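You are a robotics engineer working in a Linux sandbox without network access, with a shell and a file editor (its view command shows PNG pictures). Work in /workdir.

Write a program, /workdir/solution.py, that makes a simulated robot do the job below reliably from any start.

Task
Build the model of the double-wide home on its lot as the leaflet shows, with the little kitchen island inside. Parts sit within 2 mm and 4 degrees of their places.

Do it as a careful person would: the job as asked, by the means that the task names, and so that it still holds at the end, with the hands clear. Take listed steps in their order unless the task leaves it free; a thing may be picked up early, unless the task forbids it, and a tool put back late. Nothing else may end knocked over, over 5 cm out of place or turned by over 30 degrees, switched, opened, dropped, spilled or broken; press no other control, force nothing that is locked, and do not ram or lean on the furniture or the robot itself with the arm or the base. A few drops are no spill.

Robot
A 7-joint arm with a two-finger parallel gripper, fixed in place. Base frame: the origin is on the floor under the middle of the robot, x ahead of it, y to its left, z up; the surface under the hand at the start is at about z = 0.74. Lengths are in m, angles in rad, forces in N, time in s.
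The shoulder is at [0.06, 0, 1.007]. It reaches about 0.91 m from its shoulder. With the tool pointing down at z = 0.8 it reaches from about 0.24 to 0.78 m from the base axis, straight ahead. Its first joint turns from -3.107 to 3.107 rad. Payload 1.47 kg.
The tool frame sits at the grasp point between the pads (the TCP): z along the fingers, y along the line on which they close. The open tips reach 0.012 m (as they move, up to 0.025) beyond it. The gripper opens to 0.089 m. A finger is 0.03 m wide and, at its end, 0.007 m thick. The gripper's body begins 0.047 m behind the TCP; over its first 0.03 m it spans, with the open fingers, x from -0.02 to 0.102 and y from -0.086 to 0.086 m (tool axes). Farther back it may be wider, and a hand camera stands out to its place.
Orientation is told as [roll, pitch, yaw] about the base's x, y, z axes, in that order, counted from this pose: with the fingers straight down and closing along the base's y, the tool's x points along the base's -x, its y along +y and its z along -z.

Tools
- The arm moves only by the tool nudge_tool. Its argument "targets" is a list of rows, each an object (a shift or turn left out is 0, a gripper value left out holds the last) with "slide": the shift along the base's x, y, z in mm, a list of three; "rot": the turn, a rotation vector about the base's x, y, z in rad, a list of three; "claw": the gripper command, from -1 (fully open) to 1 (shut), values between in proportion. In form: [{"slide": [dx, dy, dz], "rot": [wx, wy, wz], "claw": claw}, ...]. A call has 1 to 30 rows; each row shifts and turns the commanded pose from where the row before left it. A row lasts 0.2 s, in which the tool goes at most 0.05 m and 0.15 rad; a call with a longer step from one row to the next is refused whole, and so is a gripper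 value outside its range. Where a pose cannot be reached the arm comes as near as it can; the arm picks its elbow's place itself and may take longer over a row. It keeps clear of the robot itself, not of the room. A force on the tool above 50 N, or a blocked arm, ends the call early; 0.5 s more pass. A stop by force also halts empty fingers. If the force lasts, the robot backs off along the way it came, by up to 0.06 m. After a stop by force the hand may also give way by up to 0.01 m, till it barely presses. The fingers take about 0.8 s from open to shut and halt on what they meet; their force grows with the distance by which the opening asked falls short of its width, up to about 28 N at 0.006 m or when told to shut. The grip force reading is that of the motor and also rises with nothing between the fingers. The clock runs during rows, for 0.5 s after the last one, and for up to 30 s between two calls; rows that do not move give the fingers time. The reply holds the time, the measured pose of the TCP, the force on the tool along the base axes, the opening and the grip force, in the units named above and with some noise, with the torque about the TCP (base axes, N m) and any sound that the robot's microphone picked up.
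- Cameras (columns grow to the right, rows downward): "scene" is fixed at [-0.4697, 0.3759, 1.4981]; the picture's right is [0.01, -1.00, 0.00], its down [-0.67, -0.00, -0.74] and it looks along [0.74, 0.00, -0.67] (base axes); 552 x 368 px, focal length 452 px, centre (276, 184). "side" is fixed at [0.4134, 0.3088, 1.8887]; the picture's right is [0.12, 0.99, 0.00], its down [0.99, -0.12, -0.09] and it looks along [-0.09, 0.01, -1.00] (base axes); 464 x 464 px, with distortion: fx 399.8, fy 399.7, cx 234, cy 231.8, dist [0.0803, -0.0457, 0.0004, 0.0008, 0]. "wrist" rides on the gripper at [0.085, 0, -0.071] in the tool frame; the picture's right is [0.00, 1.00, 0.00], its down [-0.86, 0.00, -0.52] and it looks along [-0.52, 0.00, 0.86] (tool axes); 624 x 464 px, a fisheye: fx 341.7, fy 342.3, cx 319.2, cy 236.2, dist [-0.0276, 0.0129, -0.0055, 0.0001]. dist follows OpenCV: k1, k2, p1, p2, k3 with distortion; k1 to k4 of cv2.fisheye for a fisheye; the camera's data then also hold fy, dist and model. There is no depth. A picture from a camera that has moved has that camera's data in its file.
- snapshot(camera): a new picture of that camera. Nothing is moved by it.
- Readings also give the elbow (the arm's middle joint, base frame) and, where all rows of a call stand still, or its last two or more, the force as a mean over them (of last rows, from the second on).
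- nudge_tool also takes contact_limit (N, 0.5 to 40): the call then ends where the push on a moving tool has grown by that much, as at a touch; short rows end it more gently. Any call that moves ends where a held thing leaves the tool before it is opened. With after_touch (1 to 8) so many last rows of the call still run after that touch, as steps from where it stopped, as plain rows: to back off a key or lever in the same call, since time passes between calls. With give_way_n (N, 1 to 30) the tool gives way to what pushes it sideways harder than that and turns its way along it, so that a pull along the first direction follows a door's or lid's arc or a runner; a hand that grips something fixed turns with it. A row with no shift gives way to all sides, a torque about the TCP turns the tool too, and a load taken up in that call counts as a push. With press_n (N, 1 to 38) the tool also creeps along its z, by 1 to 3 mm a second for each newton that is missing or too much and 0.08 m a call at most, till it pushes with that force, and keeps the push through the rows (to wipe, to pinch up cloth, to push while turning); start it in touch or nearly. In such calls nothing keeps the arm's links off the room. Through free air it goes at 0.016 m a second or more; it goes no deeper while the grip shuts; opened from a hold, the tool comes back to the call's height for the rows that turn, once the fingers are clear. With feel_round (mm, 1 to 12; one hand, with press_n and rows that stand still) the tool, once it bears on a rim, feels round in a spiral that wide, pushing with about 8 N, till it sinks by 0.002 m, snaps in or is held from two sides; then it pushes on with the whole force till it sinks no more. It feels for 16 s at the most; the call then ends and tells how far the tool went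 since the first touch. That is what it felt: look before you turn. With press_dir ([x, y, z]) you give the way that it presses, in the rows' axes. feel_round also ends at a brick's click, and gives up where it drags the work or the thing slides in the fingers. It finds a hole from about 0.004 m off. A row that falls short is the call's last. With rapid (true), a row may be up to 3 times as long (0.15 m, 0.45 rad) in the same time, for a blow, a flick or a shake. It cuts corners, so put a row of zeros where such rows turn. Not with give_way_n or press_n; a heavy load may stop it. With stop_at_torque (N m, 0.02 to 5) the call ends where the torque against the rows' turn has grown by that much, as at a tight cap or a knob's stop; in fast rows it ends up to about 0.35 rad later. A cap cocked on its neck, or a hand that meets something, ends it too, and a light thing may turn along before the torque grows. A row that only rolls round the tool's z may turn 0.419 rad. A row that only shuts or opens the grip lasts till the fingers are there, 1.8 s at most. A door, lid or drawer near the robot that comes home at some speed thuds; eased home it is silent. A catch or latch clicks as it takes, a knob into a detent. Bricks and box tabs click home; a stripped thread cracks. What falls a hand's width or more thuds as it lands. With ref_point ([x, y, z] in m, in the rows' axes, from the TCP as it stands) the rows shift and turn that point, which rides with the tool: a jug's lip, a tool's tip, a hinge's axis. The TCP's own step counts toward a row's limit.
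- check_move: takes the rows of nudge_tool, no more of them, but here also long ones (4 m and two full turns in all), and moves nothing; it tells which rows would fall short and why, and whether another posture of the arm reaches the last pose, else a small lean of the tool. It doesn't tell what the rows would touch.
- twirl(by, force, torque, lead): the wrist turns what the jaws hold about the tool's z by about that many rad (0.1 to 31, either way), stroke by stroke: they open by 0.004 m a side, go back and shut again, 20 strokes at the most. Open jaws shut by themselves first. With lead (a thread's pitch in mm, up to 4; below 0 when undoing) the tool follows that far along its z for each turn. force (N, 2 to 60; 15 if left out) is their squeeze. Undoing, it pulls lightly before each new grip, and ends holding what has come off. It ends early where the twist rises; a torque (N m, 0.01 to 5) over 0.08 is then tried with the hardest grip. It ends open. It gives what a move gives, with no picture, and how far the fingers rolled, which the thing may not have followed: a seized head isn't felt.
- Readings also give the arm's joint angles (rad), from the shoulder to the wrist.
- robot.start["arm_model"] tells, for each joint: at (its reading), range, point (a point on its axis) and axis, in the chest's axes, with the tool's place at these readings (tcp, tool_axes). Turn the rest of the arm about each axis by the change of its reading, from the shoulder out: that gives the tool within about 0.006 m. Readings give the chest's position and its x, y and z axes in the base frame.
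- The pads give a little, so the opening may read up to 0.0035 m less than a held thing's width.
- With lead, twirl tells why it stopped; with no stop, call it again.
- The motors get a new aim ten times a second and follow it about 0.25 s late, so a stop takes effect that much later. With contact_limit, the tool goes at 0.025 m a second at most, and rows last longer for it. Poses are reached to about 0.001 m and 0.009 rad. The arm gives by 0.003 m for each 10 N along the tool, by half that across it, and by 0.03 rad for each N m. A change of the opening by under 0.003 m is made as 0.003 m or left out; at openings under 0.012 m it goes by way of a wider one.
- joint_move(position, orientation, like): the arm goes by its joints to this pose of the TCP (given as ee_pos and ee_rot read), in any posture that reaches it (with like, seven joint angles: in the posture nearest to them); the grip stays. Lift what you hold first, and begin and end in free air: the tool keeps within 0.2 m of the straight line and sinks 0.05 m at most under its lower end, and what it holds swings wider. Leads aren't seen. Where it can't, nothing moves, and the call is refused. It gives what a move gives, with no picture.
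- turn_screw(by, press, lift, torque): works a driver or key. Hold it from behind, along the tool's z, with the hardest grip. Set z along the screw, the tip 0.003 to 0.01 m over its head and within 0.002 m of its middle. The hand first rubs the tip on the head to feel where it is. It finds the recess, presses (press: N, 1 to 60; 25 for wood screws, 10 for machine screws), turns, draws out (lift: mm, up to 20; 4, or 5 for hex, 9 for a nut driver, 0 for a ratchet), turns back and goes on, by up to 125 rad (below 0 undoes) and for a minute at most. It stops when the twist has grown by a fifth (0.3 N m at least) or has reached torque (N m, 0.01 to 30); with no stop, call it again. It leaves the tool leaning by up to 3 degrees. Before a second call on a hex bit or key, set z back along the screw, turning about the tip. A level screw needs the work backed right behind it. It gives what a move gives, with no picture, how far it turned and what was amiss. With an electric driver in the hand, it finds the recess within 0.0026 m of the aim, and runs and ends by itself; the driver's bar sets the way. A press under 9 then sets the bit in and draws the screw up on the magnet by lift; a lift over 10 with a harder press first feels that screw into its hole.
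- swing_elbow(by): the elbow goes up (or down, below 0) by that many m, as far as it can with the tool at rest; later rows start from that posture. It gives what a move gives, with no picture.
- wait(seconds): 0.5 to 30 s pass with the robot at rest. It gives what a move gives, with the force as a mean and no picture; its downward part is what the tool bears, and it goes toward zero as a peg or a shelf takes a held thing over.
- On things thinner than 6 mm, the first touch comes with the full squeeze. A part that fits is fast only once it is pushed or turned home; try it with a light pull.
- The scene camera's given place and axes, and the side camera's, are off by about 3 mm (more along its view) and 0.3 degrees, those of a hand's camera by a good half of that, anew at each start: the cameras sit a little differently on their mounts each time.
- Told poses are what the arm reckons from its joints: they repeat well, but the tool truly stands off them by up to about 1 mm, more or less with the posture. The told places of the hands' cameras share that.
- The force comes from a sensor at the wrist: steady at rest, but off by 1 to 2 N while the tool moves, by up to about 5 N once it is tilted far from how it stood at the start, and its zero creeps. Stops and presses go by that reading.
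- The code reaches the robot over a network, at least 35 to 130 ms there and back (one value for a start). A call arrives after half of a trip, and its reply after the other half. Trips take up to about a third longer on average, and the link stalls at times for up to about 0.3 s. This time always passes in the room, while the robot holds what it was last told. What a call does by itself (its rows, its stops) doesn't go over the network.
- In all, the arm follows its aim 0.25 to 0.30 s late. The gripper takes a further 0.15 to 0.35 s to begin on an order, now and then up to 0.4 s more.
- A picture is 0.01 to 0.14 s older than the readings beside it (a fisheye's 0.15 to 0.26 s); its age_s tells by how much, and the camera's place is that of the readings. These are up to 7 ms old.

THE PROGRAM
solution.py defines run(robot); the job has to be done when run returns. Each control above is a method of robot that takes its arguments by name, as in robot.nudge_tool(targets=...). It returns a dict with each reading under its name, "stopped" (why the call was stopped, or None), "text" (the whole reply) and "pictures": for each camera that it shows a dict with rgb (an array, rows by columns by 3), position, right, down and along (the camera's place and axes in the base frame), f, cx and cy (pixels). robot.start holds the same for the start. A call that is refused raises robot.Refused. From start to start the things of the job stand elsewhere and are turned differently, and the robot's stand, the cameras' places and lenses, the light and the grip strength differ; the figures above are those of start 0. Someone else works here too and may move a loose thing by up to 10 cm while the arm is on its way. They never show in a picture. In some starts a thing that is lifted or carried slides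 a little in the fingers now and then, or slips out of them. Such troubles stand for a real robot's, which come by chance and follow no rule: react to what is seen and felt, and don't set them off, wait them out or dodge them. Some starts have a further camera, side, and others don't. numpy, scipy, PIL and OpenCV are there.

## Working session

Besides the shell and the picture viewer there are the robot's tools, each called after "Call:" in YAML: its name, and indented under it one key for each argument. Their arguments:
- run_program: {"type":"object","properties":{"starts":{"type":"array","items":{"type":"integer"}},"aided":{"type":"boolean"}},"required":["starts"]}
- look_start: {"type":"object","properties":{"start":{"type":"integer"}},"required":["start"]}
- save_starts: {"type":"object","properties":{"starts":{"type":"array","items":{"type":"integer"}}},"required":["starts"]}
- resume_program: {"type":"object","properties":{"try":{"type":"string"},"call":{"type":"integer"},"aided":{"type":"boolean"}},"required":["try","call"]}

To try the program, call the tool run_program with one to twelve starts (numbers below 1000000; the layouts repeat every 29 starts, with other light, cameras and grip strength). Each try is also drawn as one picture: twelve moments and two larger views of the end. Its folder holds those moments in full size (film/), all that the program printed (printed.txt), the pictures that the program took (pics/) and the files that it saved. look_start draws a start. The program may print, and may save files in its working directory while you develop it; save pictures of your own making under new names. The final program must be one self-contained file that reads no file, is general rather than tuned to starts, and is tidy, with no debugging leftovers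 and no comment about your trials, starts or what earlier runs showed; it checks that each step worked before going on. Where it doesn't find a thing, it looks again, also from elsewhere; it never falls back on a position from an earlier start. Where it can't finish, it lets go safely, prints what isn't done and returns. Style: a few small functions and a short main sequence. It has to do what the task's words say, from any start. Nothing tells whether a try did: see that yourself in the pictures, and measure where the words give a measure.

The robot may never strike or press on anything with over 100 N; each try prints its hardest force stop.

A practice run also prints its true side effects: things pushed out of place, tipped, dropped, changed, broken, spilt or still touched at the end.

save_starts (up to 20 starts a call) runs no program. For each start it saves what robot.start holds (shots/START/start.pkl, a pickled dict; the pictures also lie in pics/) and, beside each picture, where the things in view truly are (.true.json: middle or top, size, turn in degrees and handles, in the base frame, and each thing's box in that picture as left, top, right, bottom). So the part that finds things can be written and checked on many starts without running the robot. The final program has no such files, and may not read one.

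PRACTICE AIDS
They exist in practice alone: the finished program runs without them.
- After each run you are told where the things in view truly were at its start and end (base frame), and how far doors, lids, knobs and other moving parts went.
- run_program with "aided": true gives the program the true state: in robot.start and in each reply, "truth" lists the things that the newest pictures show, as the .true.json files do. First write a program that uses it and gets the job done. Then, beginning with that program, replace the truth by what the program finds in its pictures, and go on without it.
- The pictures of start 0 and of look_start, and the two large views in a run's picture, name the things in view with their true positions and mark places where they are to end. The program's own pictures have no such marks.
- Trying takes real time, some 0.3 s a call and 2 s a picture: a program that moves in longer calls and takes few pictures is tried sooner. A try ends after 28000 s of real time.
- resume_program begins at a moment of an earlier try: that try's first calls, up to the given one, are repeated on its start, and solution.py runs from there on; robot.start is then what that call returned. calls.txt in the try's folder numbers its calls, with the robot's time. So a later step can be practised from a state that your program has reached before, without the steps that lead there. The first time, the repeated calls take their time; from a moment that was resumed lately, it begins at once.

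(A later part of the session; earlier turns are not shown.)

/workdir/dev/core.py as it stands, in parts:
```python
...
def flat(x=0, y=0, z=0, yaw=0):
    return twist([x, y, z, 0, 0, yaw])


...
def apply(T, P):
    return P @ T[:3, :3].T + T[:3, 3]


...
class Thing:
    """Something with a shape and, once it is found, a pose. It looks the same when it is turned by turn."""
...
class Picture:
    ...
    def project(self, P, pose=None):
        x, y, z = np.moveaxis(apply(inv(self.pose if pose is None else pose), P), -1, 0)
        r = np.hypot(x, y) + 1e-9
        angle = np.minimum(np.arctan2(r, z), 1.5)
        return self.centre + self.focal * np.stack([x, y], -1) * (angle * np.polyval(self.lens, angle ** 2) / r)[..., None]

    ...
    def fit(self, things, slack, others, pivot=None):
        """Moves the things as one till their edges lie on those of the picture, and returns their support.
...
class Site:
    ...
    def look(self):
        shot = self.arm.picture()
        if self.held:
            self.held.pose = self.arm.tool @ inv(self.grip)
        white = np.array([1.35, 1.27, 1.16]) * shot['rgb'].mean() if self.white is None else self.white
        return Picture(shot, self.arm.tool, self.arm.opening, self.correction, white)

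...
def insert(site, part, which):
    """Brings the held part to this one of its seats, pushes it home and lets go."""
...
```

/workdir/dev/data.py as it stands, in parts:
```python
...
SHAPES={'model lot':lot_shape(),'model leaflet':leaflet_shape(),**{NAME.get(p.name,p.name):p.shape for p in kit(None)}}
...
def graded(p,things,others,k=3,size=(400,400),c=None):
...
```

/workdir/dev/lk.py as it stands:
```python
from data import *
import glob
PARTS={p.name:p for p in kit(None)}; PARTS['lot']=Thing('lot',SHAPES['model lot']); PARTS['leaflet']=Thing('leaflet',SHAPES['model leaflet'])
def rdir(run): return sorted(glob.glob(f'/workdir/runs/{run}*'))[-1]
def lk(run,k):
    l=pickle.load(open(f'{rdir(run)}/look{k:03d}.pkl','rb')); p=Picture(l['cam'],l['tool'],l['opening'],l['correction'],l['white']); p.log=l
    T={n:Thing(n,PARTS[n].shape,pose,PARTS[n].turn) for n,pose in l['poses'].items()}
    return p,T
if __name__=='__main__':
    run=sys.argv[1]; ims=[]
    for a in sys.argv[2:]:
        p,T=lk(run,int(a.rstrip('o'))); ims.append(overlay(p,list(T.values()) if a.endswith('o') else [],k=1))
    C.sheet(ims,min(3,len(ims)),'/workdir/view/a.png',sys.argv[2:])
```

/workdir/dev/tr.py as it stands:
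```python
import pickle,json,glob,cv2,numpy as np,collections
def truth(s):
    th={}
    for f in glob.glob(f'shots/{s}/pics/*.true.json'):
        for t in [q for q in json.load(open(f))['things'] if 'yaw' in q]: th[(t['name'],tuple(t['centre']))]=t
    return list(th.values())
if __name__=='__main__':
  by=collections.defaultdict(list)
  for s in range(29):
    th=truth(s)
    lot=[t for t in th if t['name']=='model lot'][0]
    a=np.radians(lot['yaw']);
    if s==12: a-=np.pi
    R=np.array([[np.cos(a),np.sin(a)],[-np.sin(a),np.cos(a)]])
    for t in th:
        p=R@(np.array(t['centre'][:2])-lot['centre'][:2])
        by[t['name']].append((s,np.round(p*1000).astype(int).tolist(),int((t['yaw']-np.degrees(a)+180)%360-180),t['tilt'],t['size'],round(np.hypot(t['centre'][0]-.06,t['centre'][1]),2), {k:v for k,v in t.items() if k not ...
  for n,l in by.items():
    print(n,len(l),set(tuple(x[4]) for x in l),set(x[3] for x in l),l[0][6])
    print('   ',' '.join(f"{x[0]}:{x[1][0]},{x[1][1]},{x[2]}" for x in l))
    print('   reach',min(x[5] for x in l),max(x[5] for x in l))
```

```bash
cd /workdir; cut -c1-170 runs/012_start9/trace.txt | sed -n '1,135p'
```

```text
[5 t7 c0] look 0 look_at
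[5 t7 c2]    identify lot [408.26  47.45 738.63] truth-est [-3.24 -0.44  1.37] yaw -0.2 tilt 0
[5 t7 c4]    identify leaflet [585.13  60.63 741.24] truth-est [18.97 -0.14 -1.28] yaw -0.2 tilt 0
[9 t15 c4] look 1 look_at
[14 t23 c4] look 2 look_at
[17 t26 c4] look 3 look_at
[20 t29 c4] look 4 look_at
[24 t35 c4] look 5 look_at
[27 t38 c4] look 6 look_at
[27 t38 c4]    fit lot+0 0.85/796 [ 0.08  0.01 -0.61] [ 3.98 -1.63 -1.19] truth-est [-3.19 -0.38  1.98] yaw -0.1 tilt 0
[27 t38 c4]    fit lot+0 0.88/837 [-0.36 -2.93 -0.8 ] [ 0.39  0.09 -0.55] truth-est [-0.31 -0.79  2.17] yaw -0.2 tilt 0
[27 t38 c4]    fit lot+0 0.89/851 [ 2.86 -3.12 -0.54] [-2.42  0.37 -0.84] truth-est [-0.17  2.44  1.92] yaw -0.1 tilt 0
[27 t38 c4]    fit lot+0 0.87/240 [-0.22 -0.33  1.86] [-0.88 -1.95 -3.15] truth-est [-2.92 -0.69 -0.5 ] yaw -0.0 tilt 0
[27 t38 c4]    fit lot+0 0.87/548 [1.14 0.32 0.42] [-1.14 -2.    1.13] truth-est [-3.58  0.68  0.94] yaw -0.3 tilt 0
[27 t38 c5]    fit lot+0 0.85/653 [ 0.76 -1.73 -0.6 ] [-2.98  1.7   0.22] truth-est [-1.56  0.35  1.97] yaw -0.2 tilt 0
[27 t38 c5]    fit lot+0 0.84/506 [ 0.34 -2.76 -0.28] [-1.61  1.37 -0.5 ] truth-est [-0.51 -0.07  1.65] yaw -0.2 tilt 0
[27 t38 c5] CALIB [-0.09  1.38 -1.17] [-2.7   0.    3.43]
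[27 t38 c24]    identify back chassis [383.05 230.92 740.04] truth-est [-0.05  1.07 -0.04] yaw 0.3 tilt 0
[27 t38 c24]    identify front chassis [383.01 230.91 739.98] truth-est [-0.01  1.08  0.02] yaw 0.3 tilt 0
[27 t38 c24]    identify grey section [482.34 556.57 739.84] truth-est [-0.35  0.44  0.16] yaw 0.4 tilt 0
[27 t38 c24]    identify cream section [335.23 482.61 739.94] truth-est [-0.22  0.41  0.06] yaw 0.2 tilt 0
[27 t38 c24]    identify island [456.99 285.06 740.04] truth-est [ 0.01  0.93 -0.44] yaw 0.4 tilt 0
[27 t38 c24]    identify chimney roof [ 420.16 -254.07  740.27] truth-est [ 0.09  0.79 -0.27] yaw 0.4 tilt 0
[27 t38 c24]    identify cooler roof [ 401.74 -153.4   740.68] truth-est [ 0.47  1.15 -1.18] yaw -0.2 tilt 0
[27 t38 c24]    identify ridge cap [ 394.42 -353.56  740.13] truth-est [ 0.58  0.56 -0.33] yaw 0.2 tilt 0
[27 t38 c24]    identify porch [585.05 513.5  740.59] truth-est [-0.05  0.5  -0.59] yaw 0.0 tilt 0
[27 t38 c24]    identify stairway [467.66 402.91 739.88] truth-est [-0.66  1.09  0.12] yaw 0.4 tilt 0
[27 t38 c24]    identify canopy [ 615.07 -316.95  739.81] truth-est [-0.08  0.97  0.19] yaw -0.3 tilt 0
[27 t38 c24]    identify sign [ 541.15 -363.69  739.9 ] truth-est [0.85 0.66 0.1 ] yaw -0.5 tilt 0
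[27 t38 c24]    identify tree [ 594.51 -210.61  740.53] truth-est [ 0.49  0.59 -0.53] yaw 0.2 tilt 0
[27 t38 c24] PLAN back chassis 1.9 w12 at [ 0.    0.   29.02] pitch 0 head -90
[28 t59 c24]    nudge [0 0 0] 0.5045045045045045 -> [ 417.7 -362.9  925.6] F [-0.3 -0.1  0.2] op 21.8 
[34 t68 c24] look 7 pick
[34 t68 c24]    judge back chassis 0.48 [-0.49 -0.26 -0.29 -0.  ] truth-est [0.43 1.35 0.25] yaw 0.4 tilt 0
[34 t68 c24]    judge front chassis 0.64 [ 0.44  0.27 -0.32 -0.  ] truth-est [0.42 1.37 0.35] yaw -179.6 tilt 0
[34 t68 c24]    judge island 0.57 [-0.42 -0.06 -0.02  0.  ] truth-est [ 0.38  1.14 -0.42] yaw 0.1 tilt 0
[36 t73 c24]    nudge [ -0.34   0.05 -82.03]  -> [382.4 231.1 799.3] F [-0.4  0.   0.1] op 21.8 
[38 t74 c24] look 8 pick
[38 t74 c24]    judge back chassis 0.53 [-0.02  0.12  0.26  0.  ] truth-est [ 0.46  1.23 -0.  ] yaw 0.3 tilt 0
[38 t74 c24]    judge front chassis 0.54 [ 0.03 -0.18  0.34  0.  ] truth-est [0.46 1.19 0.01] yaw -179.7 tilt 0
[38 t74 c24]    judge island 0.44 [ 0.48  0.64  0.07 -0.01] truth-est [ 0.16  0.37 -0.48] yaw 0.4 tilt 0
[39 t77 c24]    nudge [  0.21  -0.21 -30.08]  -> [382.6 231.2 769. ] F [-0.3 -0.1 -0.1] op 21.8 
[41 t79 c24]    nudge [0 0 0] 1.0 -> [382.2 230.6 769.1] F [-0.1 -0.2 -0.1] op 12.2 
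[50 t93 c24] look 9 sight
[50 t93 c24]    fit lot+0 0.88/634 [-0.17 -0.34 -0.24] [ 1.84 -0.34  0.64] truth-est [0.09 0.56 0.36] yaw -0.0 tilt 0
[50 t93 c24]    fit back chassis+0 0.83/605 [-1.11 -0.25 -0.15] [-0.37  2.91  0.41] truth-est [ 0.62  0.85 -0.05] yaw 0.0 tilt 0
[52 t98 c24]    nudge [ -1.07   0.31 -82.29]  -> [470.1  46.2 804.6] F [-0.5 -0.1 -0.5] op 12.2 
[54 t100 c24] look 10 sight
[54 t100 c24]    fit lot+0 0.87/396 [-0.32  0.    0.31] [1.51 0.16 0.5 ] truth-est [ 0.06  0.28 -0.2 ] yaw -0.0 tilt 0
[54 t100 c24]    fit back chassis+0 0.85/605 [ 0.01  0.07 -0.07] [-0.43 -1.18  0.18] truth-est [-0.01  0.8   0.17] yaw 0.0 tilt 0
[57 t102 c24] look 11 sight
[57 t102 c25]    fit lot+0 0.89/393 [ 0.12 -0.11  0.2 ] [ 0.98 -0.12 -0.62] truth-est [ 0.16  0.36 -0.13] yaw 0.0 tilt 0
[57 t102 c25]    fit back chassis+0 0.85/605 [ 0.11 -0.2  -0.  ] [0.78 1.55 0.35] truth-est [ 0.8   0.62 -0.63] yaw 0.1 tilt 0
[60 t104 c25] look 12 sight
[60 t104 c25]    fit lot+0 0.89/384 [-0.04 -0.07  0.11] [ 0.39 -0.27  0.34] truth-est [ 0.21  0.34 -0.09] yaw -0.0 tilt 0
[60 t104 c25]    fit back chassis+0 0.87/605 [ 0.15  0.13 -0.04] [-0.04  0.6  -1.18] truth-est [ 0.56  0.1  -0.37] yaw -0.0 tilt 1
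[62 t110 c25]    nudge [ -0.05  -0.77 -24.75]  -> [472.   47.3 781.1] F [-0.5 -0.3  0.3] op 12.2 stopped in row 21: the force on the tool changed by as much as was asked;
[63 t112 c25]    nudge [0 0 0] 0.4774774774774774 -> [472.1  47.3 781.1] F [-0.6 -0.1  0.1] op 23.0 
[66 t114 c25] look 13 check_seat
[66 t114 c25]    fit lot+0 0.88/408 [-0.23  0.23  0.12] [ 1.17  0.3  -0.66] truth-est [-0.01  0.07 -0.04] yaw 0.0 tilt 0
[66 t114 c25]    fit back chassis+0 0.82/683 [-0.28  0.18 -0.12] [-0.31  0.31  1.84] truth-est [0.31 0.82 0.01] yaw -0.1 tilt 0
[66 t114 c25] PLAN front chassis 0.8 w12 at [ 0.    0.   31.02] pitch 0 head 90
[68 t117 c25]    nudge [0 0 0] 0.5045045045045045 -> [471.8  46.9 880.8] F [-0.7  0.   0. ] op 23.0 
[74 t127 c25] look 14 pick
[74 t127 c25]    judge front chassis 0.04 [-5.5  12.65 -0.52 -0.07] truth-est [ 24.58 124.67   0.52] yaw -176.9 tilt 0
[74 t127 c25]    judge island 0.51 [-0.03 -0.47  0.02  0.01] truth-est [ 0.03  0.83 -0.51] yaw -0.0 tilt 0
[74 t127 c25] FAILED something has been moved
[77 t130 c25] look 15 look_at
[77 t130 c28]    identify front chassis [412.87 342.91 739.99] truth-est [0.13 0.09 0.01] yaw -0.4 tilt 0
[77 t130 c28] PLAN front chassis 0.7 w12 at [ 0.    0.   31.02] pitch 0 head 90
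[78 t134 c28]    nudge [0 0 0] 0.5045045045045045 -> [346.5 229.2 895.7] F [-0.7 -0.2  0. ] op 23.0 
[82 t140 c28] look 16 pick
[82 t140 c28]    judge front chassis 0.62 [ 0.18 -0.08 -0.12  0.  ] truth-est [-0.04  0.16  0.13] yaw -0.4 tilt 0
[82 t140 c28]    judge cream section 0.42 [-0.17  0.24  0.34  0.  ] truth-est [-0.35  0.14 -0.27] yaw 0.1 tilt 0
[82 t140 c28]    judge island 0.52 [ 0.07  0.04 -0.05  0.01] truth-est [-0.02  0.77 -0.45] yaw -0.5 tilt 0
[82 t140 c28]    judge stairway 0.58 [ 0.04 -0.28 -0.19  0.  ] truth-est [-0.7   0.81  0.31] yaw 0.1 tilt 0
[84 t145 c28]    nudge [ -0.69  -0.33 -79.71]  -> [413.9 343.2 801.1] F [-0.6  0.2  0.1] op 23.0 
[86 t146 c28] look 17 pick
[86 t146 c28]    judge front chassis 0.60 [ 0.01  0.01  0.05 -0.  ] truth-est [-0.05  0.15  0.08] yaw -0.4 tilt 0
[86 t146 c28]    judge cream section 0.44 [ 0.1  -0.09 -0.61 -0.  ] truth-est [-0.33  0.27  0.34] yaw 0.2 tilt 0
[86 t146 c28]    judge stairway 0.55 [-0.23  0.03 -0.21 -0.  ] truth-est [-0.91  0.9   0.52] yaw 0.2 tilt 0
[87 t148 c28]    nudge [ -0.92  -0.31 -30.26]  -> [412.7 343.5 770.5] F [-0.5  0.2  0.2] op 23.0 
[89 t151 c28]    nudge [0 0 0] 1.0 -> [413.1 342.4 770.6] F [-0.6  0.3  0.1] op 12.2 
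[94 t157 c29] look 18 sight
[94 t157 c29]    fit lot+1 0.82/1305 [ 0.51  0.53 -0.18] [-0.1  -2.69  1.21] truth-est [-0.56  0.59  0.18] yaw -0.0 tilt 0
[94 t157 c29]    fit front chassis+0 0.85/630 [0.87 0.71 0.23] [-2.15 -8.26 -1.86] truth-est [ 0.05  1.02 -0.29] yaw -0.0 tilt 0
[96 t162 c29]    nudge [  0.66  -0.32 -82.18]  -> [416.6  47.8 806.2] F [-0.4  0.  -0.1] op 12.2 
[98 t163 c29] look 19 sight
[98 t163 c29]    fit lot+1 0.80/1214 [-0.25 -0.08  0.28] [-0.69 -2.18  0.65] truth-est [-0.49  0.38 -0.29] yaw -0.1 tilt 0
[98 t163 c29]    fit front chassis+0 0.87/625 [ 0.09 -0.07 -0.38] [1.12 1.85 0.64] truth-est [ 0.32  1.02 -0.39] yaw 0.0 tilt 1
[100 t170 c29]    nudge [  0.31  -0.36 -24.6 ]  -> [416.7  47.1 782.7] F [-1.  -0.1  1. ] op 12.2 stopped in row 21: the force on the tool changed by as much as was asked
[101 t171 c29]    nudge [0 0 0] 0.4774774774774774 -> [416.7  47.1 782.7] F [-0.7  0.1  0.1] op 23.0 
[104 t174 c29] look 20 check_seat
[104 t174 c29]    fit lot+1 0.80/1213 [ 0.08 -0.06  0.21] [-0.81 -2.07 -0.15] truth-est [-0.42  0.48 -0.22] yaw -0.1 tilt 0
[104 t174 c29]    fit front chassis+0 0.80/701 [-0.01  0.09 -0.24] [3.05 1.2  1.57] truth-est [0.26 0.46 0.03] yaw -0.2 tilt 0
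[104 t174 c29] PLAN grey section 1.3 w4 at [ 0.    0.   47.65] pitch 0 head 90
[106 t176 c29]    nudge [0 0 0] 0.6846846846846847 -> [416.7  47.2 880.8] F [-0.5  0.2  0.1] op 14.1 
[111 t183 c29] look 21 pick
[111 t183 c29]    judge grey section 0.47 [-0.01  0.4   0.15 -0.  ] truth-est [0.06 0.32 0.  ] yaw 0.5 tilt 0
[111 t183 c29]    judge cream section 0.44 [ 0.08 -0.47 -0.32  0.  ] truth-est [0.09 0.56 0.66] yaw 0.1 tilt 0
[111 t183 c29]    judge porch 0.34 [0.6  0.04 0.07 0.  ] truth-est [ 0.49  0.23 -0.65] yaw -180.0 tilt 0
[113 t188 c29]    nudge [ -0.08   0.09 -62.95]  -> [482.2 556.2 818.2] F [-0.4  0.   0.1] op 14.1 
[115 t189 c29] look 22 pick
[115 t189 c30]    judge grey section 0.49 [-0.1   0.13  0.11  0.  ] truth-est [ 0.21  0.43 -0.11] yaw 0.3 tilt 0
[115 t189 c30]    judge cream section 0.36 [-0.19 -0.03  0.24 -0.  ] truth-est [0.25 0.41 0.42] yaw 0.2 tilt 0
[115 t189 c30]    judge porch 0.25 [0.44 0.17 0.2  0.01] truth-est [ 0.95  0.15 -0.85] yaw 179.5 tilt 0
[115 t189 c30] FAILED something has been moved
[121 t198 c30] look 23 look_at
[121 t198 c32]    identify porch [585.04 513.6  740.63] truth-est [-0.03  0.4  -0.63] yaw -0.2 tilt 0
[121 t198 c32] PLAN grey section 1.3 w4 at [ 0.    0.   47.65] pitch 0 head 90
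[122 t201 c32]    nudge [0 0 0] 0.6846846846846847 -> [446.6 555.  896.2] F [-0.5 -0.2  0.4] op 14.1 
[127 t208 c32] look 24 pick
[127 t208 c32]    judge grey section 0.51 [ 0.08 -0.26 -0.28 -0.  ] truth-est [-0.1   0.41  0.17] yaw 0.4 tilt 0
[127 t208 c32]    judge cream section 0.45 [ 0.43  0.04 -0.57  0.  ] truth-est [-0.01  0.74  0.99] yaw 0.0 tilt 0
[127 t208 c32]    judge porch 0.33 [ 0.55  0.11  0.08 -0.01] truth-est [ 0.5   0.21 -0.71] yaw -179.9 tilt 0
[129 t213 c32]    nudge [  0.05   0.07 -63.22]  -> [481.8 556.7 816.8] F [-0.4  0.1  0.2] op 14.1 
[131 t214 c32] look 25 pick
[131 t214 c32]    judge grey section 0.44 [-0.06  0.11  0.17 -0.  ] truth-est [ 0.05  0.44 -0.01] yaw 0.4 tilt 0
[131 t214 c32]    judge cream section 0.36 [-0.14 -0.03  0.34 -0.  ] truth-est [0.1  0.62 0.65] yaw 0.1 tilt 0
[131 t214 c32]    judge porch 0.26 [0.2  0.13 0.11 0.01] truth-est [ 0.74  0.22 -0.83] yaw 179.7 tilt 0
[131 t214 c32] FAILED something has been moved
[137 t223 c32] look 26 look_at
[137 t223 c34]    identify porch [585.05 513.66 740.69] truth-est [-0.04  0.34 -0.69] yaw -0.1 tilt 0
[137 t223 c34] PLAN grey section 1.3 w4 at [ 0.    0.   47.65] pitch 0 head 90
[138 t226 c34]    nudge [0 0 0] 0.6846846846846847 -> [445.3 555.3 895.3] F [-0.6 -0.1  0.2] op 14.1 
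[143 t234 c34] look 27 pick
[143 t234 c34]    judge grey section 0.46 [ 0.02 -0.05  0.06 -0.  ] truth-est [ 0.02  0.4  -0.07] yaw 0.4 tilt 0
[143 t234 c34]    judge cream section 0.46 [ 0.1  -0.12 -0.26  0.  ] truth-est [0.15 0.77 0.91] yaw 0.0 tilt 0
[143 t234 c34]    judge porch 0.32 [ 0.59  0.21  0.08 -0.01] truth-est [ 0.57  0.22 -0.78] yaw -179.8 tilt 0
[145 t238 c34]    nudge [ -0.23   0.2  -62.58]  -> [481.5 556.7 817.9] F [-0.6  0.2  0.3] op 14.1 
[147 t239 c34] look 28 pick
[147 t239 c34]    judge grey section 0.48 [ 0.01 -0.05 -0.    0.  ] truth-est [-0.04  0.44 -0.07] yaw 0.4 tilt 0
[147 t239 c35]    judge cream section 0.37 [-0.06  0.06  0.19 -0.  ] truth-est [0.13 0.69 0.72] yaw 0.1 tilt 0
[147 t239 c35]    judge porch 0.27 [0.36 0.16 0.19 0.01] truth-est [ 0.97  0.17 -0.97] yaw 179.7 tilt 0
[147 t239 c35] FAILED something has been moved
```

```bash
cd /workdir && cut -c1-150 runs/012_start9/trace.txt | sed -n '140,240p' | grep -v "judge\|look"; grep -n "look" runs/012_start9/trace.txt | tail -22 | cut -c1-60 | awk '{printf "%s %s; ", $5, $6}'
```

```text
[159 t261 c37]    nudge [ -0.35   0.27 -65.11]  -> [335.2 482.  814.8] F [-0.7  0.1  0.3] op 14.1 
[162 t264 c37]    nudge [ -0.09   0.34 -29.17]  -> [336.  482.1 785.3] F [-0.4 -0.2  0.3] op 14.1 
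[164 t266 c37]    nudge [0 0 0] 1.0 -> [335.1 482.9 785.1] F [-0.6 -0.3  0.2] op 3.8 
[169 t273 c38]    fit lot+2 0.76/1823 [-0.06  0.46 -0.21] [ 0.29 -3.13  0.28] truth-est [-0.87  0.49  0.22] yaw -0.1 tilt 0
[169 t273 c38]    fit cream section+0 0.86/705 [ 0.45  0.78 -0.1 ] [ 3.39 -3.89 -1.18] truth-est [0.12 1.42 0.32] yaw -0.3 tilt 0
[171 t279 c38]    nudge [  0.58   0.21 -82.29]  -> [413.1  46.7 820.4] F [-0.7  0.  -0.9] op 3.8 
[173 t280 c38]    fit lot+2 0.75/1324 [ 0.08 -0.29 -0.04] [ 1.11 -2.03  0.46] truth-est [-0.59  0.63  0.05] yaw -0.1 tilt 0
[173 t280 c38]    fit cream section+0 0.85/705 [-0.18  0.    0.1 ] [-1.93 -0.98 -0.41] truth-est [-0.26  1.18 -0.48] yaw 0.2 tilt 0
[176 t283 c38]    fit lot+2 0.70/1251 [-0.29  0.01 -0.01] [-0.17 -2.83  1.01] truth-est [-0.61  0.41  0.  ] yaw -0.2 tilt 0
[176 t283 c38]    fit cream section+0 0.86/705 [-0.   -0.25 -0.13] [-0.32  1.14  1.1 ] truth-est [ 0.16  0.94 -0.11] yaw -0.2 tilt 0
[178 t287 c38]    nudge [ -0.17   0.31 -12.52]  -> [417.7  47.3 809.2] F [-1.9 -0.1  2.3] op 3.8 
[179 t288 c38]    nudge [0 0 0] 0.6666666666666666 -> [417.9  47.4 808. ] F [-0.8  0.   0.1] op 14.7 
[182 t291 c38]    fit lot+2 0.79/1180 [-0.22 -0.3   0.24] [-4.14 -1.89 -2.24] truth-est [-0.27  0.23 -0.29] yaw -0.0 tilt 0
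[182 t291 c38]    fit cream section+0 0.85/783 [-0.11  0.15 -0.23] [ 4.87  0.58 -1.  ] truth-est [ 0.31  1.07 -0.01] yaw 0.0 tilt 0
[182 t291 c39] PLAN island 2.1 w35.5 at [ 0.   0.  30.4] pitch 0 head 90
[184 t294 c39]    nudge [0 0 0] -0.024774774774774855 -> [417.5  47.  881. ] F [-0.8  0.1  0.4] op 46.1 
[189 t303 c39]    nudge [  0.17  -0.22 -78.64]  -> [456.3 286.1 800.3] F [-0.7  0.   0.1] op 46.1 
[192 t306 c39]    nudge [  0.31  -0.51 -30.06]  -> [456.4 284.9 770. ] F [-0.7  0.   0. ] op 46.1 
[194 t308 c39]    nudge [0 0 0] 1.0 -> [456.5 285.8 770.7] F [-0.7  0.2  0.8] op 35.8 
[200 t316 c39]    fit lot+3 0.83/2118 [ 0.08  0.54 -0.47] [ 0.24 -3.54  0.18] truth-est [-0.76  0.39  0.34] yaw -0.1 tilt 0
[200 t316 c39]    fit cream section+0 0.84/919 [-0.08  0.17  0.14] [ 1.42  1.47 -0.29] truth-est [-0.14  1.22  0.19] yaw -0.0 tilt 0
[200 t316 c39]    fit island+0 0.84/124 [ 0.18 -0.    1.42] [ -0.86 -50.63   0.91] truth-est [1.04 0.47 1.15] yaw -0.2 tilt 0
[202 t320 c39]    nudge [  0.43   0.45 -47.61]  -> [417.2  87.3 839.3] F [-1.  -0.2  0.2] op 35.8 
[204 t321 c39]    fit lot+3 0.81/1923 [ 0.13 -0.26 -0.08] [-0.43 -3.28 -0.76] truth-est [-0.47  0.61 -0.06] yaw -0.0 tilt 0
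[204 t321 c40]    fit cream section+0 0.86/747 [-0.01 -0.05 -0.03] [-0.75  0.36 -0.11] truth-est [ 0.16  1.45 -0.17] yaw 0.0 tilt 0
[204 t321 c40]    fit island+0 0.73/124 [ 0.11 -0.   -0.27] [-0.3  -9.71  0.07] truth-est [ 0.47 -0.3   0.49] yaw 0.2 tilt 4
[207 t323 c40]    fit lot+3 0.82/1920 [-0.09  0.04 -0.25] [ 0.71 -3.53  1.2 ] truth-est [-0.56  0.63  0.11] yaw -0.1 tilt 0
[207 t323 c40]    fit cream section+0 0.87/744 [-0.02  0.01  0.  ] [ 0.6   0.71 -0.43] truth-est [ 0.11  1.45 -0.01] yaw -0.0 tilt 0
[207 t323 c40]    fit island+0 0.75/122 [ 0.96  0.   -0.02] [  0.79 -13.72  -1.14] truth-est [0.36 0.59 0.32] yaw 0.1 tilt 4
[210 t326 c40]    fit lot+3 0.81/1922 [-0.3   0.05 -0.2 ] [-0.23 -3.43 -0.57] truth-est [-0.6   0.42  0.06] yaw -0.0 tilt 0
[210 t326 c40]    fit cream section+0 0.85/746 [-0.01 -0.01  0.02] [-0.21  0.4  -0.29] truth-est [ 0.05  1.24 -0.08] yaw 0.0 tilt 0
[210 t326 c40]    fit island+0 0.75/123 [ 0.07 -0.   -0.12] [-0.31 -7.65  0.3 ] truth-est [0.09 0.51 0.28] yaw -0.3 tilt 5
[212 t333 c40]    nudge [  0.4   -0.54 -39.56]  -> [416.3  87.1 804.3] F [-1.4  0.2  0.3] op 35.8 stopped in row 29: the force on the tool changed by 
[215 t338 c41]    fit lot+3 0.82/1937 [ 0.07  0.02 -0.37] [ 0.39 -3.69  0.96] truth-est [-0.66  0.61  0.23] yaw -0.1 tilt 0
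[215 t338 c41]    fit cream section+0 0.84/750 [-0.02  0.07  0.04] [ 0.96  0.28 -0.18] truth-est [-0.05  1.39  0.04] yaw -0.0 tilt 0
[215 t338 c41]    fit island+0 0.69/125 [-0.3   0.   -0.06] [-0.66 17.34  0.67] truth-est [0.41 0.04 0.42] yaw 0.2 tilt 5
[218 t340 c41]    fit lot+3 0.81/1915 [-0.14  0.11 -0.36] [-1.68 -3.82 -0.69] truth-est [-0.72  0.57  0.19] yaw -0.1 tilt 0
[218 t340 c41]    fit cream section+0 0.85/746 [-0.    0.1  -0.01] [ 0.73 -0.34 -0.25] truth-est [-0.25  1.35  0.04] yaw 0.0 tilt 0
[218 t340 c41]    fit island+0 0.68/125 [0.58 0.   0.17] [  0.01 -25.22  -0.02] truth-est [0.65 0.05 0.48] yaw -0.4 tilt 4
[221 t342 c41]    fit lot+3 0.83/1924 [ 0.09 -0.21 -0.52] [ 1.02 -3.1   0.17] truth-est [-0.51  0.76  0.41] yaw -0.1 tilt 0
[221 t342 c41]    fit cream section+0 0.86/744 [ 0.   -0.04 -0.03] [-0.39  0.03 -0.36] truth-est [0.08 1.57 0.25] yaw 0.0 tilt 0
[221 t342 c41]    fit island+0 0.74/125 [-0.62 -0.    0.2 ] [-0.27  6.58  0.24] truth-est [ 0.19 -0.13  1.01] yaw 0.3 tilt 5
[223 t350 c41]    nudge [  0.15   0.33 -40.56]  -> [416.7  86.2 804.7] F [-0.9  0.   0.8] op 35.8 stopped in row 26: the force on the tool changed by 
[226 t354 c42]    fit lot+3 0.82/1924 [-0.06 -0.04 -0.36] [-0.81 -3.49  0.2 ] truth-est [-0.48  0.79  0.21] yaw -0.1 tilt 0
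[226 t354 c42]    fit cream section+0 0.87/745 [-0.02 -0.04 -0.01] [-0.43 -0.11  0.28] truth-est [0.08 1.56 0.09] yaw 0.0 tilt 0
[226 t354 c42]    fit island+0 0.67/125 [ 0.85 -0.   -0.35] [ -0.11 -11.33   0.06] truth-est [0.   0.75 0.6 ] yaw 0.3 tilt 5
[228 t361 c42]    nudge [ -0.35   0.05 -40.74]  -> [416.4  86.9 804.7] F [-1.4  0.3  0.5] op 35.8 stopped in row 28: the force on the tool changed by 
[229 t364 c42] FAILED it does not go home
[230 t366 c42]    nudge [0 0 0] -0.054054054054053946 -> [416.2  86.9 839.6] F [-0.9  0.   0.3] op 46.7 
[231 t367 c42] PLAN island 2.2 w35.5 at [-0.   -3.89 30.06] pitch -10 head -90
[233 t369 c42]    nudge [0 0 0] -0.024774774774774855 -> [416.1  86.7 880.2] F [-0.9  0.1  0.3] op 46.7 
[238 t377 c42] FAILED something has been moved
[243 t384 c44]    identify island - 
26 look_at; 27 pick; 28 pick; 29 look_at; 30 pick; 31 pick; 32 sight; 33 sight; 34 sight; 35 check_seat; 36 pick; 37 pick; 38 sight; 39 sight; 40 sight; 41 sight; 42 sight; 43 sight; 44 sight; 45 sight; 46 pick; 47 look_at; 
```

```bash
cd /workdir && export OMP_NUM_THREADS=1 OPENBLAS_NUM_THREADS=1 && cat > dev/zoom.py <<'E'
from lk import *
# zoom.py run name k size look...   : plain crop above, graded overlay (refitted) below
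run,name,k,size=sys.argv[1],sys.argv[2],int(sys.argv[3]),int(sys.argv[4]); top=[];bot=[]
for a in sys.argv[5:]:
    p,T=lk(run,int(a)); t=T[name]; o=list(T.values())
    if p.log['held']==name: r=p.fit([t],(1,.5,1,.003,.003,.003),o,p.tool)
    else: r=p.fit([t],(1,1,.7,.003,.003,.01),o)
    c=p.project(apply(t.pose,(t.shape.low+t.shape.high)/2)); print(a,r)
    top.append(graded(p,[Thing('',t.shape,flat(z=-1e4))],[],k,(size,size*2//3),c)); bot.append(graded(p,[t],o,k,(size,size*2//3),c))
cv2.imwrite('/workdir/view/a.png',np.vstack([np.hstack(top),np.hstack(bot)]))
E
python3 dev/zoom.py 012 island 4 600 36 37 38
```

```text
36 (np.float64(0.8679625469210971), 193)
37 (np.float64(0.7433719356435213), 193)
38 (np.float64(0.8020778304611252), 122)
```

View /workdir/view/a.png

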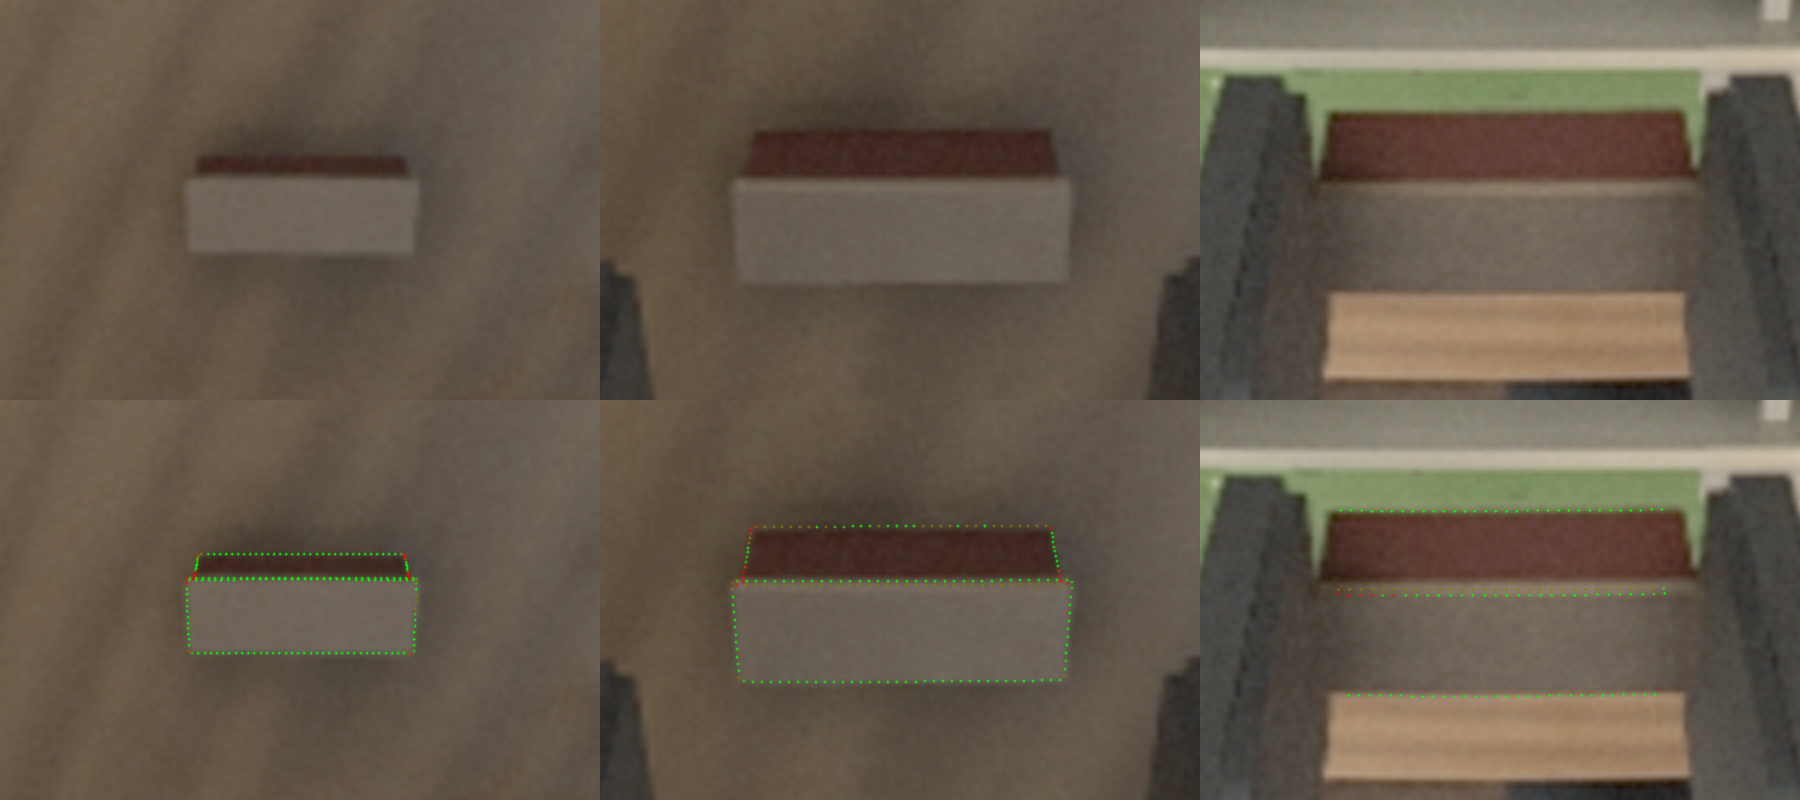

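```bash
cd /workdir && export OMP_NUM_THREADS=1 OPENBLAS_NUM_THREADS=1 && python3 - <<'E'
import sys; sys.path.insert(0,'dev')
from lk import *
from tr import truth
for t in truth(9):
    if t['name'] in SHAPES: print(t['name'],t['size'],t['foot_top_z'],SHAPES[t['name']].high-SHAPES[t['name']].low)
E
cat dev/fit2.py | head -60
```

```text
model lot [0.29, 0.215, 0.03] [0.74, 0.77] [288.6 213.4  30. ]
model chassis [0.196, 0.046, 0.012] [0.74, 0.752] [196.  46.  12.]
model chassis [0.196, 0.046, 0.012] [0.74, 0.752] [196.  46.  12.]
cream model section [0.2, 0.055, 0.04] [0.74, 0.78] [200.   54.8  40. ]
grey model section [0.2, 0.055, 0.04] [0.74, 0.78] [200.   54.8  40. ]
model island [0.036, 0.013, 0.013] [0.74, 0.753] [35.8 12.6 12.8]
cooler roof [0.208, 0.059, 0.031] [0.74, 0.771] [208.   58.5  31. ]
chimney roof [0.208, 0.059, 0.036] [0.74, 0.776] [208.   58.5  36. ]
ridge cap [0.201, 0.018, 0.025] [0.74, 0.765] [200.6  18.   24.4]
model porch [0.058, 0.04, 0.016] [0.74, 0.756] [57.8 39.9 16. ]
model stairway [0.03, 0.024, 0.012] [0.74, 0.752] [30.  23.8 12. ]
porch canopy [0.056, 0.031, 0.056] [0.74, 0.796] [55.4 30.5 56. ]
model tree [0.036, 0.036, 0.076] [0.74, 0.816] [35.6 35.6 76. ]
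yard sign [0.042, 0.014, 0.036] [0.74, 0.776] [42. 14. 36.]
model leaflet [0.42, 0.095, 0.3] [0.74, 1.04] [420.   51.2 300. ]
from fitdim import *
class Pin(Pic):
    def project(s,P): return np.stack([s.c['cx']+s.c['f']*P[...,0]/P[...,2],s.c['cy']+s.c['f']*P[...,1]/P[...,2]],-1)
def old(run,name,idx=None,he=np.zeros(6)):
    out=[]
    for i,(t,p,th) in enumerate(data(run)):
        if (t==name if idx is None else i in idx):
            out.append((p,inv(p.T@twist(he))@tpose([t for t in th if t['name']==name][0])))
    return out
def new(run,name,tags=('before','open','shut','under')):
    out=[]
    for l in pickle.load(open(f'../runs/{run}/log.pkl','rb')):
        if not l['tag'].startswith(name): continue
        k=l['tag'][len(name):].split()[0]
        if k!='under':
            T=tpose(min([t for t in l['truth'] if t['name']==name],key=lambda t:np.linalg.norm(np.array(t['centre'][:2])*1000-l['tool'][:2,3]))); H=inv(l['tool'])@T; p=Pic(l['cam'],dict(opening=l['opening']/1000))
        else: p=Pin(l['cam']); p.hand=[]; T=l['tool']@H
        if k in tags: out.append((p,inv(p.T)@T))
    return out
def fit2(name,V,fixed=(),over={},show=None,crop=(300,200),zoom=2,its=(7,6,5,4,3,2.5,2,1.5,1.5,1.2,1.2),free=3):
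    f=NAMES[name]; p0={**defaults(f),**over}; keys=[k for k in p0 if k not in fixed]; nk=len(keys)
    x=np.zeros(nk+6*len(V)); sig=np.r_[[1.]*nk,np.concatenate([[4]*3+[.01]*3 if isinstance(p,Pin) else [1.2]*3+[.004,.004,.01] for p,C in V])]
    par=lambda x:{**p0,**{k:p0[k]+x[i] for i,k in enumerate(keys)}}
    Cs=lambda x:[C@twist(x[nk+6*k:nk+6+6*k]) for k,(p,C) in enumerate(V)]
    sh=Shape(*f(**p0),step=1.5)
    for it,reach in enumerate(its):
        P=sh.points(verts(f,par(x))); ms=[]
        for (p,_),C in zip(V,Cs(x)):
            v=visible(p,sh,C); ms.append((v,*match(p,apply(C,P[v]),sh.D[v]@C[:3,:3].T,reach)))
        def res(x):
            P=sh.points(verts(f,par(x)))
            return np.concatenate([((p.project(apply(C,P[v]))-q)*nn).sum(1) for (p,_),C,(v,q,nn,w) in zip(V,Cs(x),ms)])
        w=np.concatenate([m[3] for m in ms]); r=res(x); J=np.stack([(res(x+np.eye(len(x))[k]*sig[k]*.01)-r)/.01 for k in range(len(x))],1)
        pr=np.ones(len(x)); pr[:nk]=1e5 if it<free else 1; d=np.zeros(len(x))
        for _ in range(6):
            W=w/(1+((r+J@d)/(reach*.25))**2); H=J.T@(J*W[:,None])+np.diag(pr); d=-np.linalg.solve(H,J.T@(W*r)+pr*x/sig)
        x=x+d*sig
    sd=np.sqrt(np.diag(inv(H)))*sig; pp=par(x)
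    print(name,len(V),'median res %.2f'%np.median(np.abs(r[w>.5])),'mean pose',x[nk:].reshape(-1,6)[:,:3].mean(0))
    print('  ',', '.join(f'{k}={pp[k]:.2f}'+('' if sd[i]<.15 else f'(±{sd[i]:.1f})') for i,k in enumerate(keys)))
    ims=[];P=sh.points(verts(f,pp))
    for i,((p,_),C,m) in enumerate(zip(V,Cs(x),ms)):
        if show is not None and i not in show and i-len(V) not in show: continue
        uv=p.project(apply(C,P[m[0]])); c=(uv.min(0)+uv.max(0))/2; cw,ch=crop
        im=cv2.resize(cv2.getRectSubPix(cm.bright(p.c['rgb'][...,::-1],.6),(cw,ch),tuple(map(float,c))),None,fx=zoom,fy=zoom,interpolation=cv2.INTER_CUBIC)
        for u in uv: cv2.circle(im,tuple(np.round((((u-c)+[cw/2,ch/2])*zoom-.5)*4).astype(int)),3,(0,0,255),-1,cv2.LINE_AA,2)
        ims.append(cv2.rotate(im,cv2.ROTATE_180))
    return ims
he11=np.r_[1.3,-.3,1.5,.001,.0018,-.003]; he14=np.r_[-1.2,-.4,1.1,-.005,.0025,.0018]; he24=np.r_[.3,-1,-.15,-.0005,.001,0]
```

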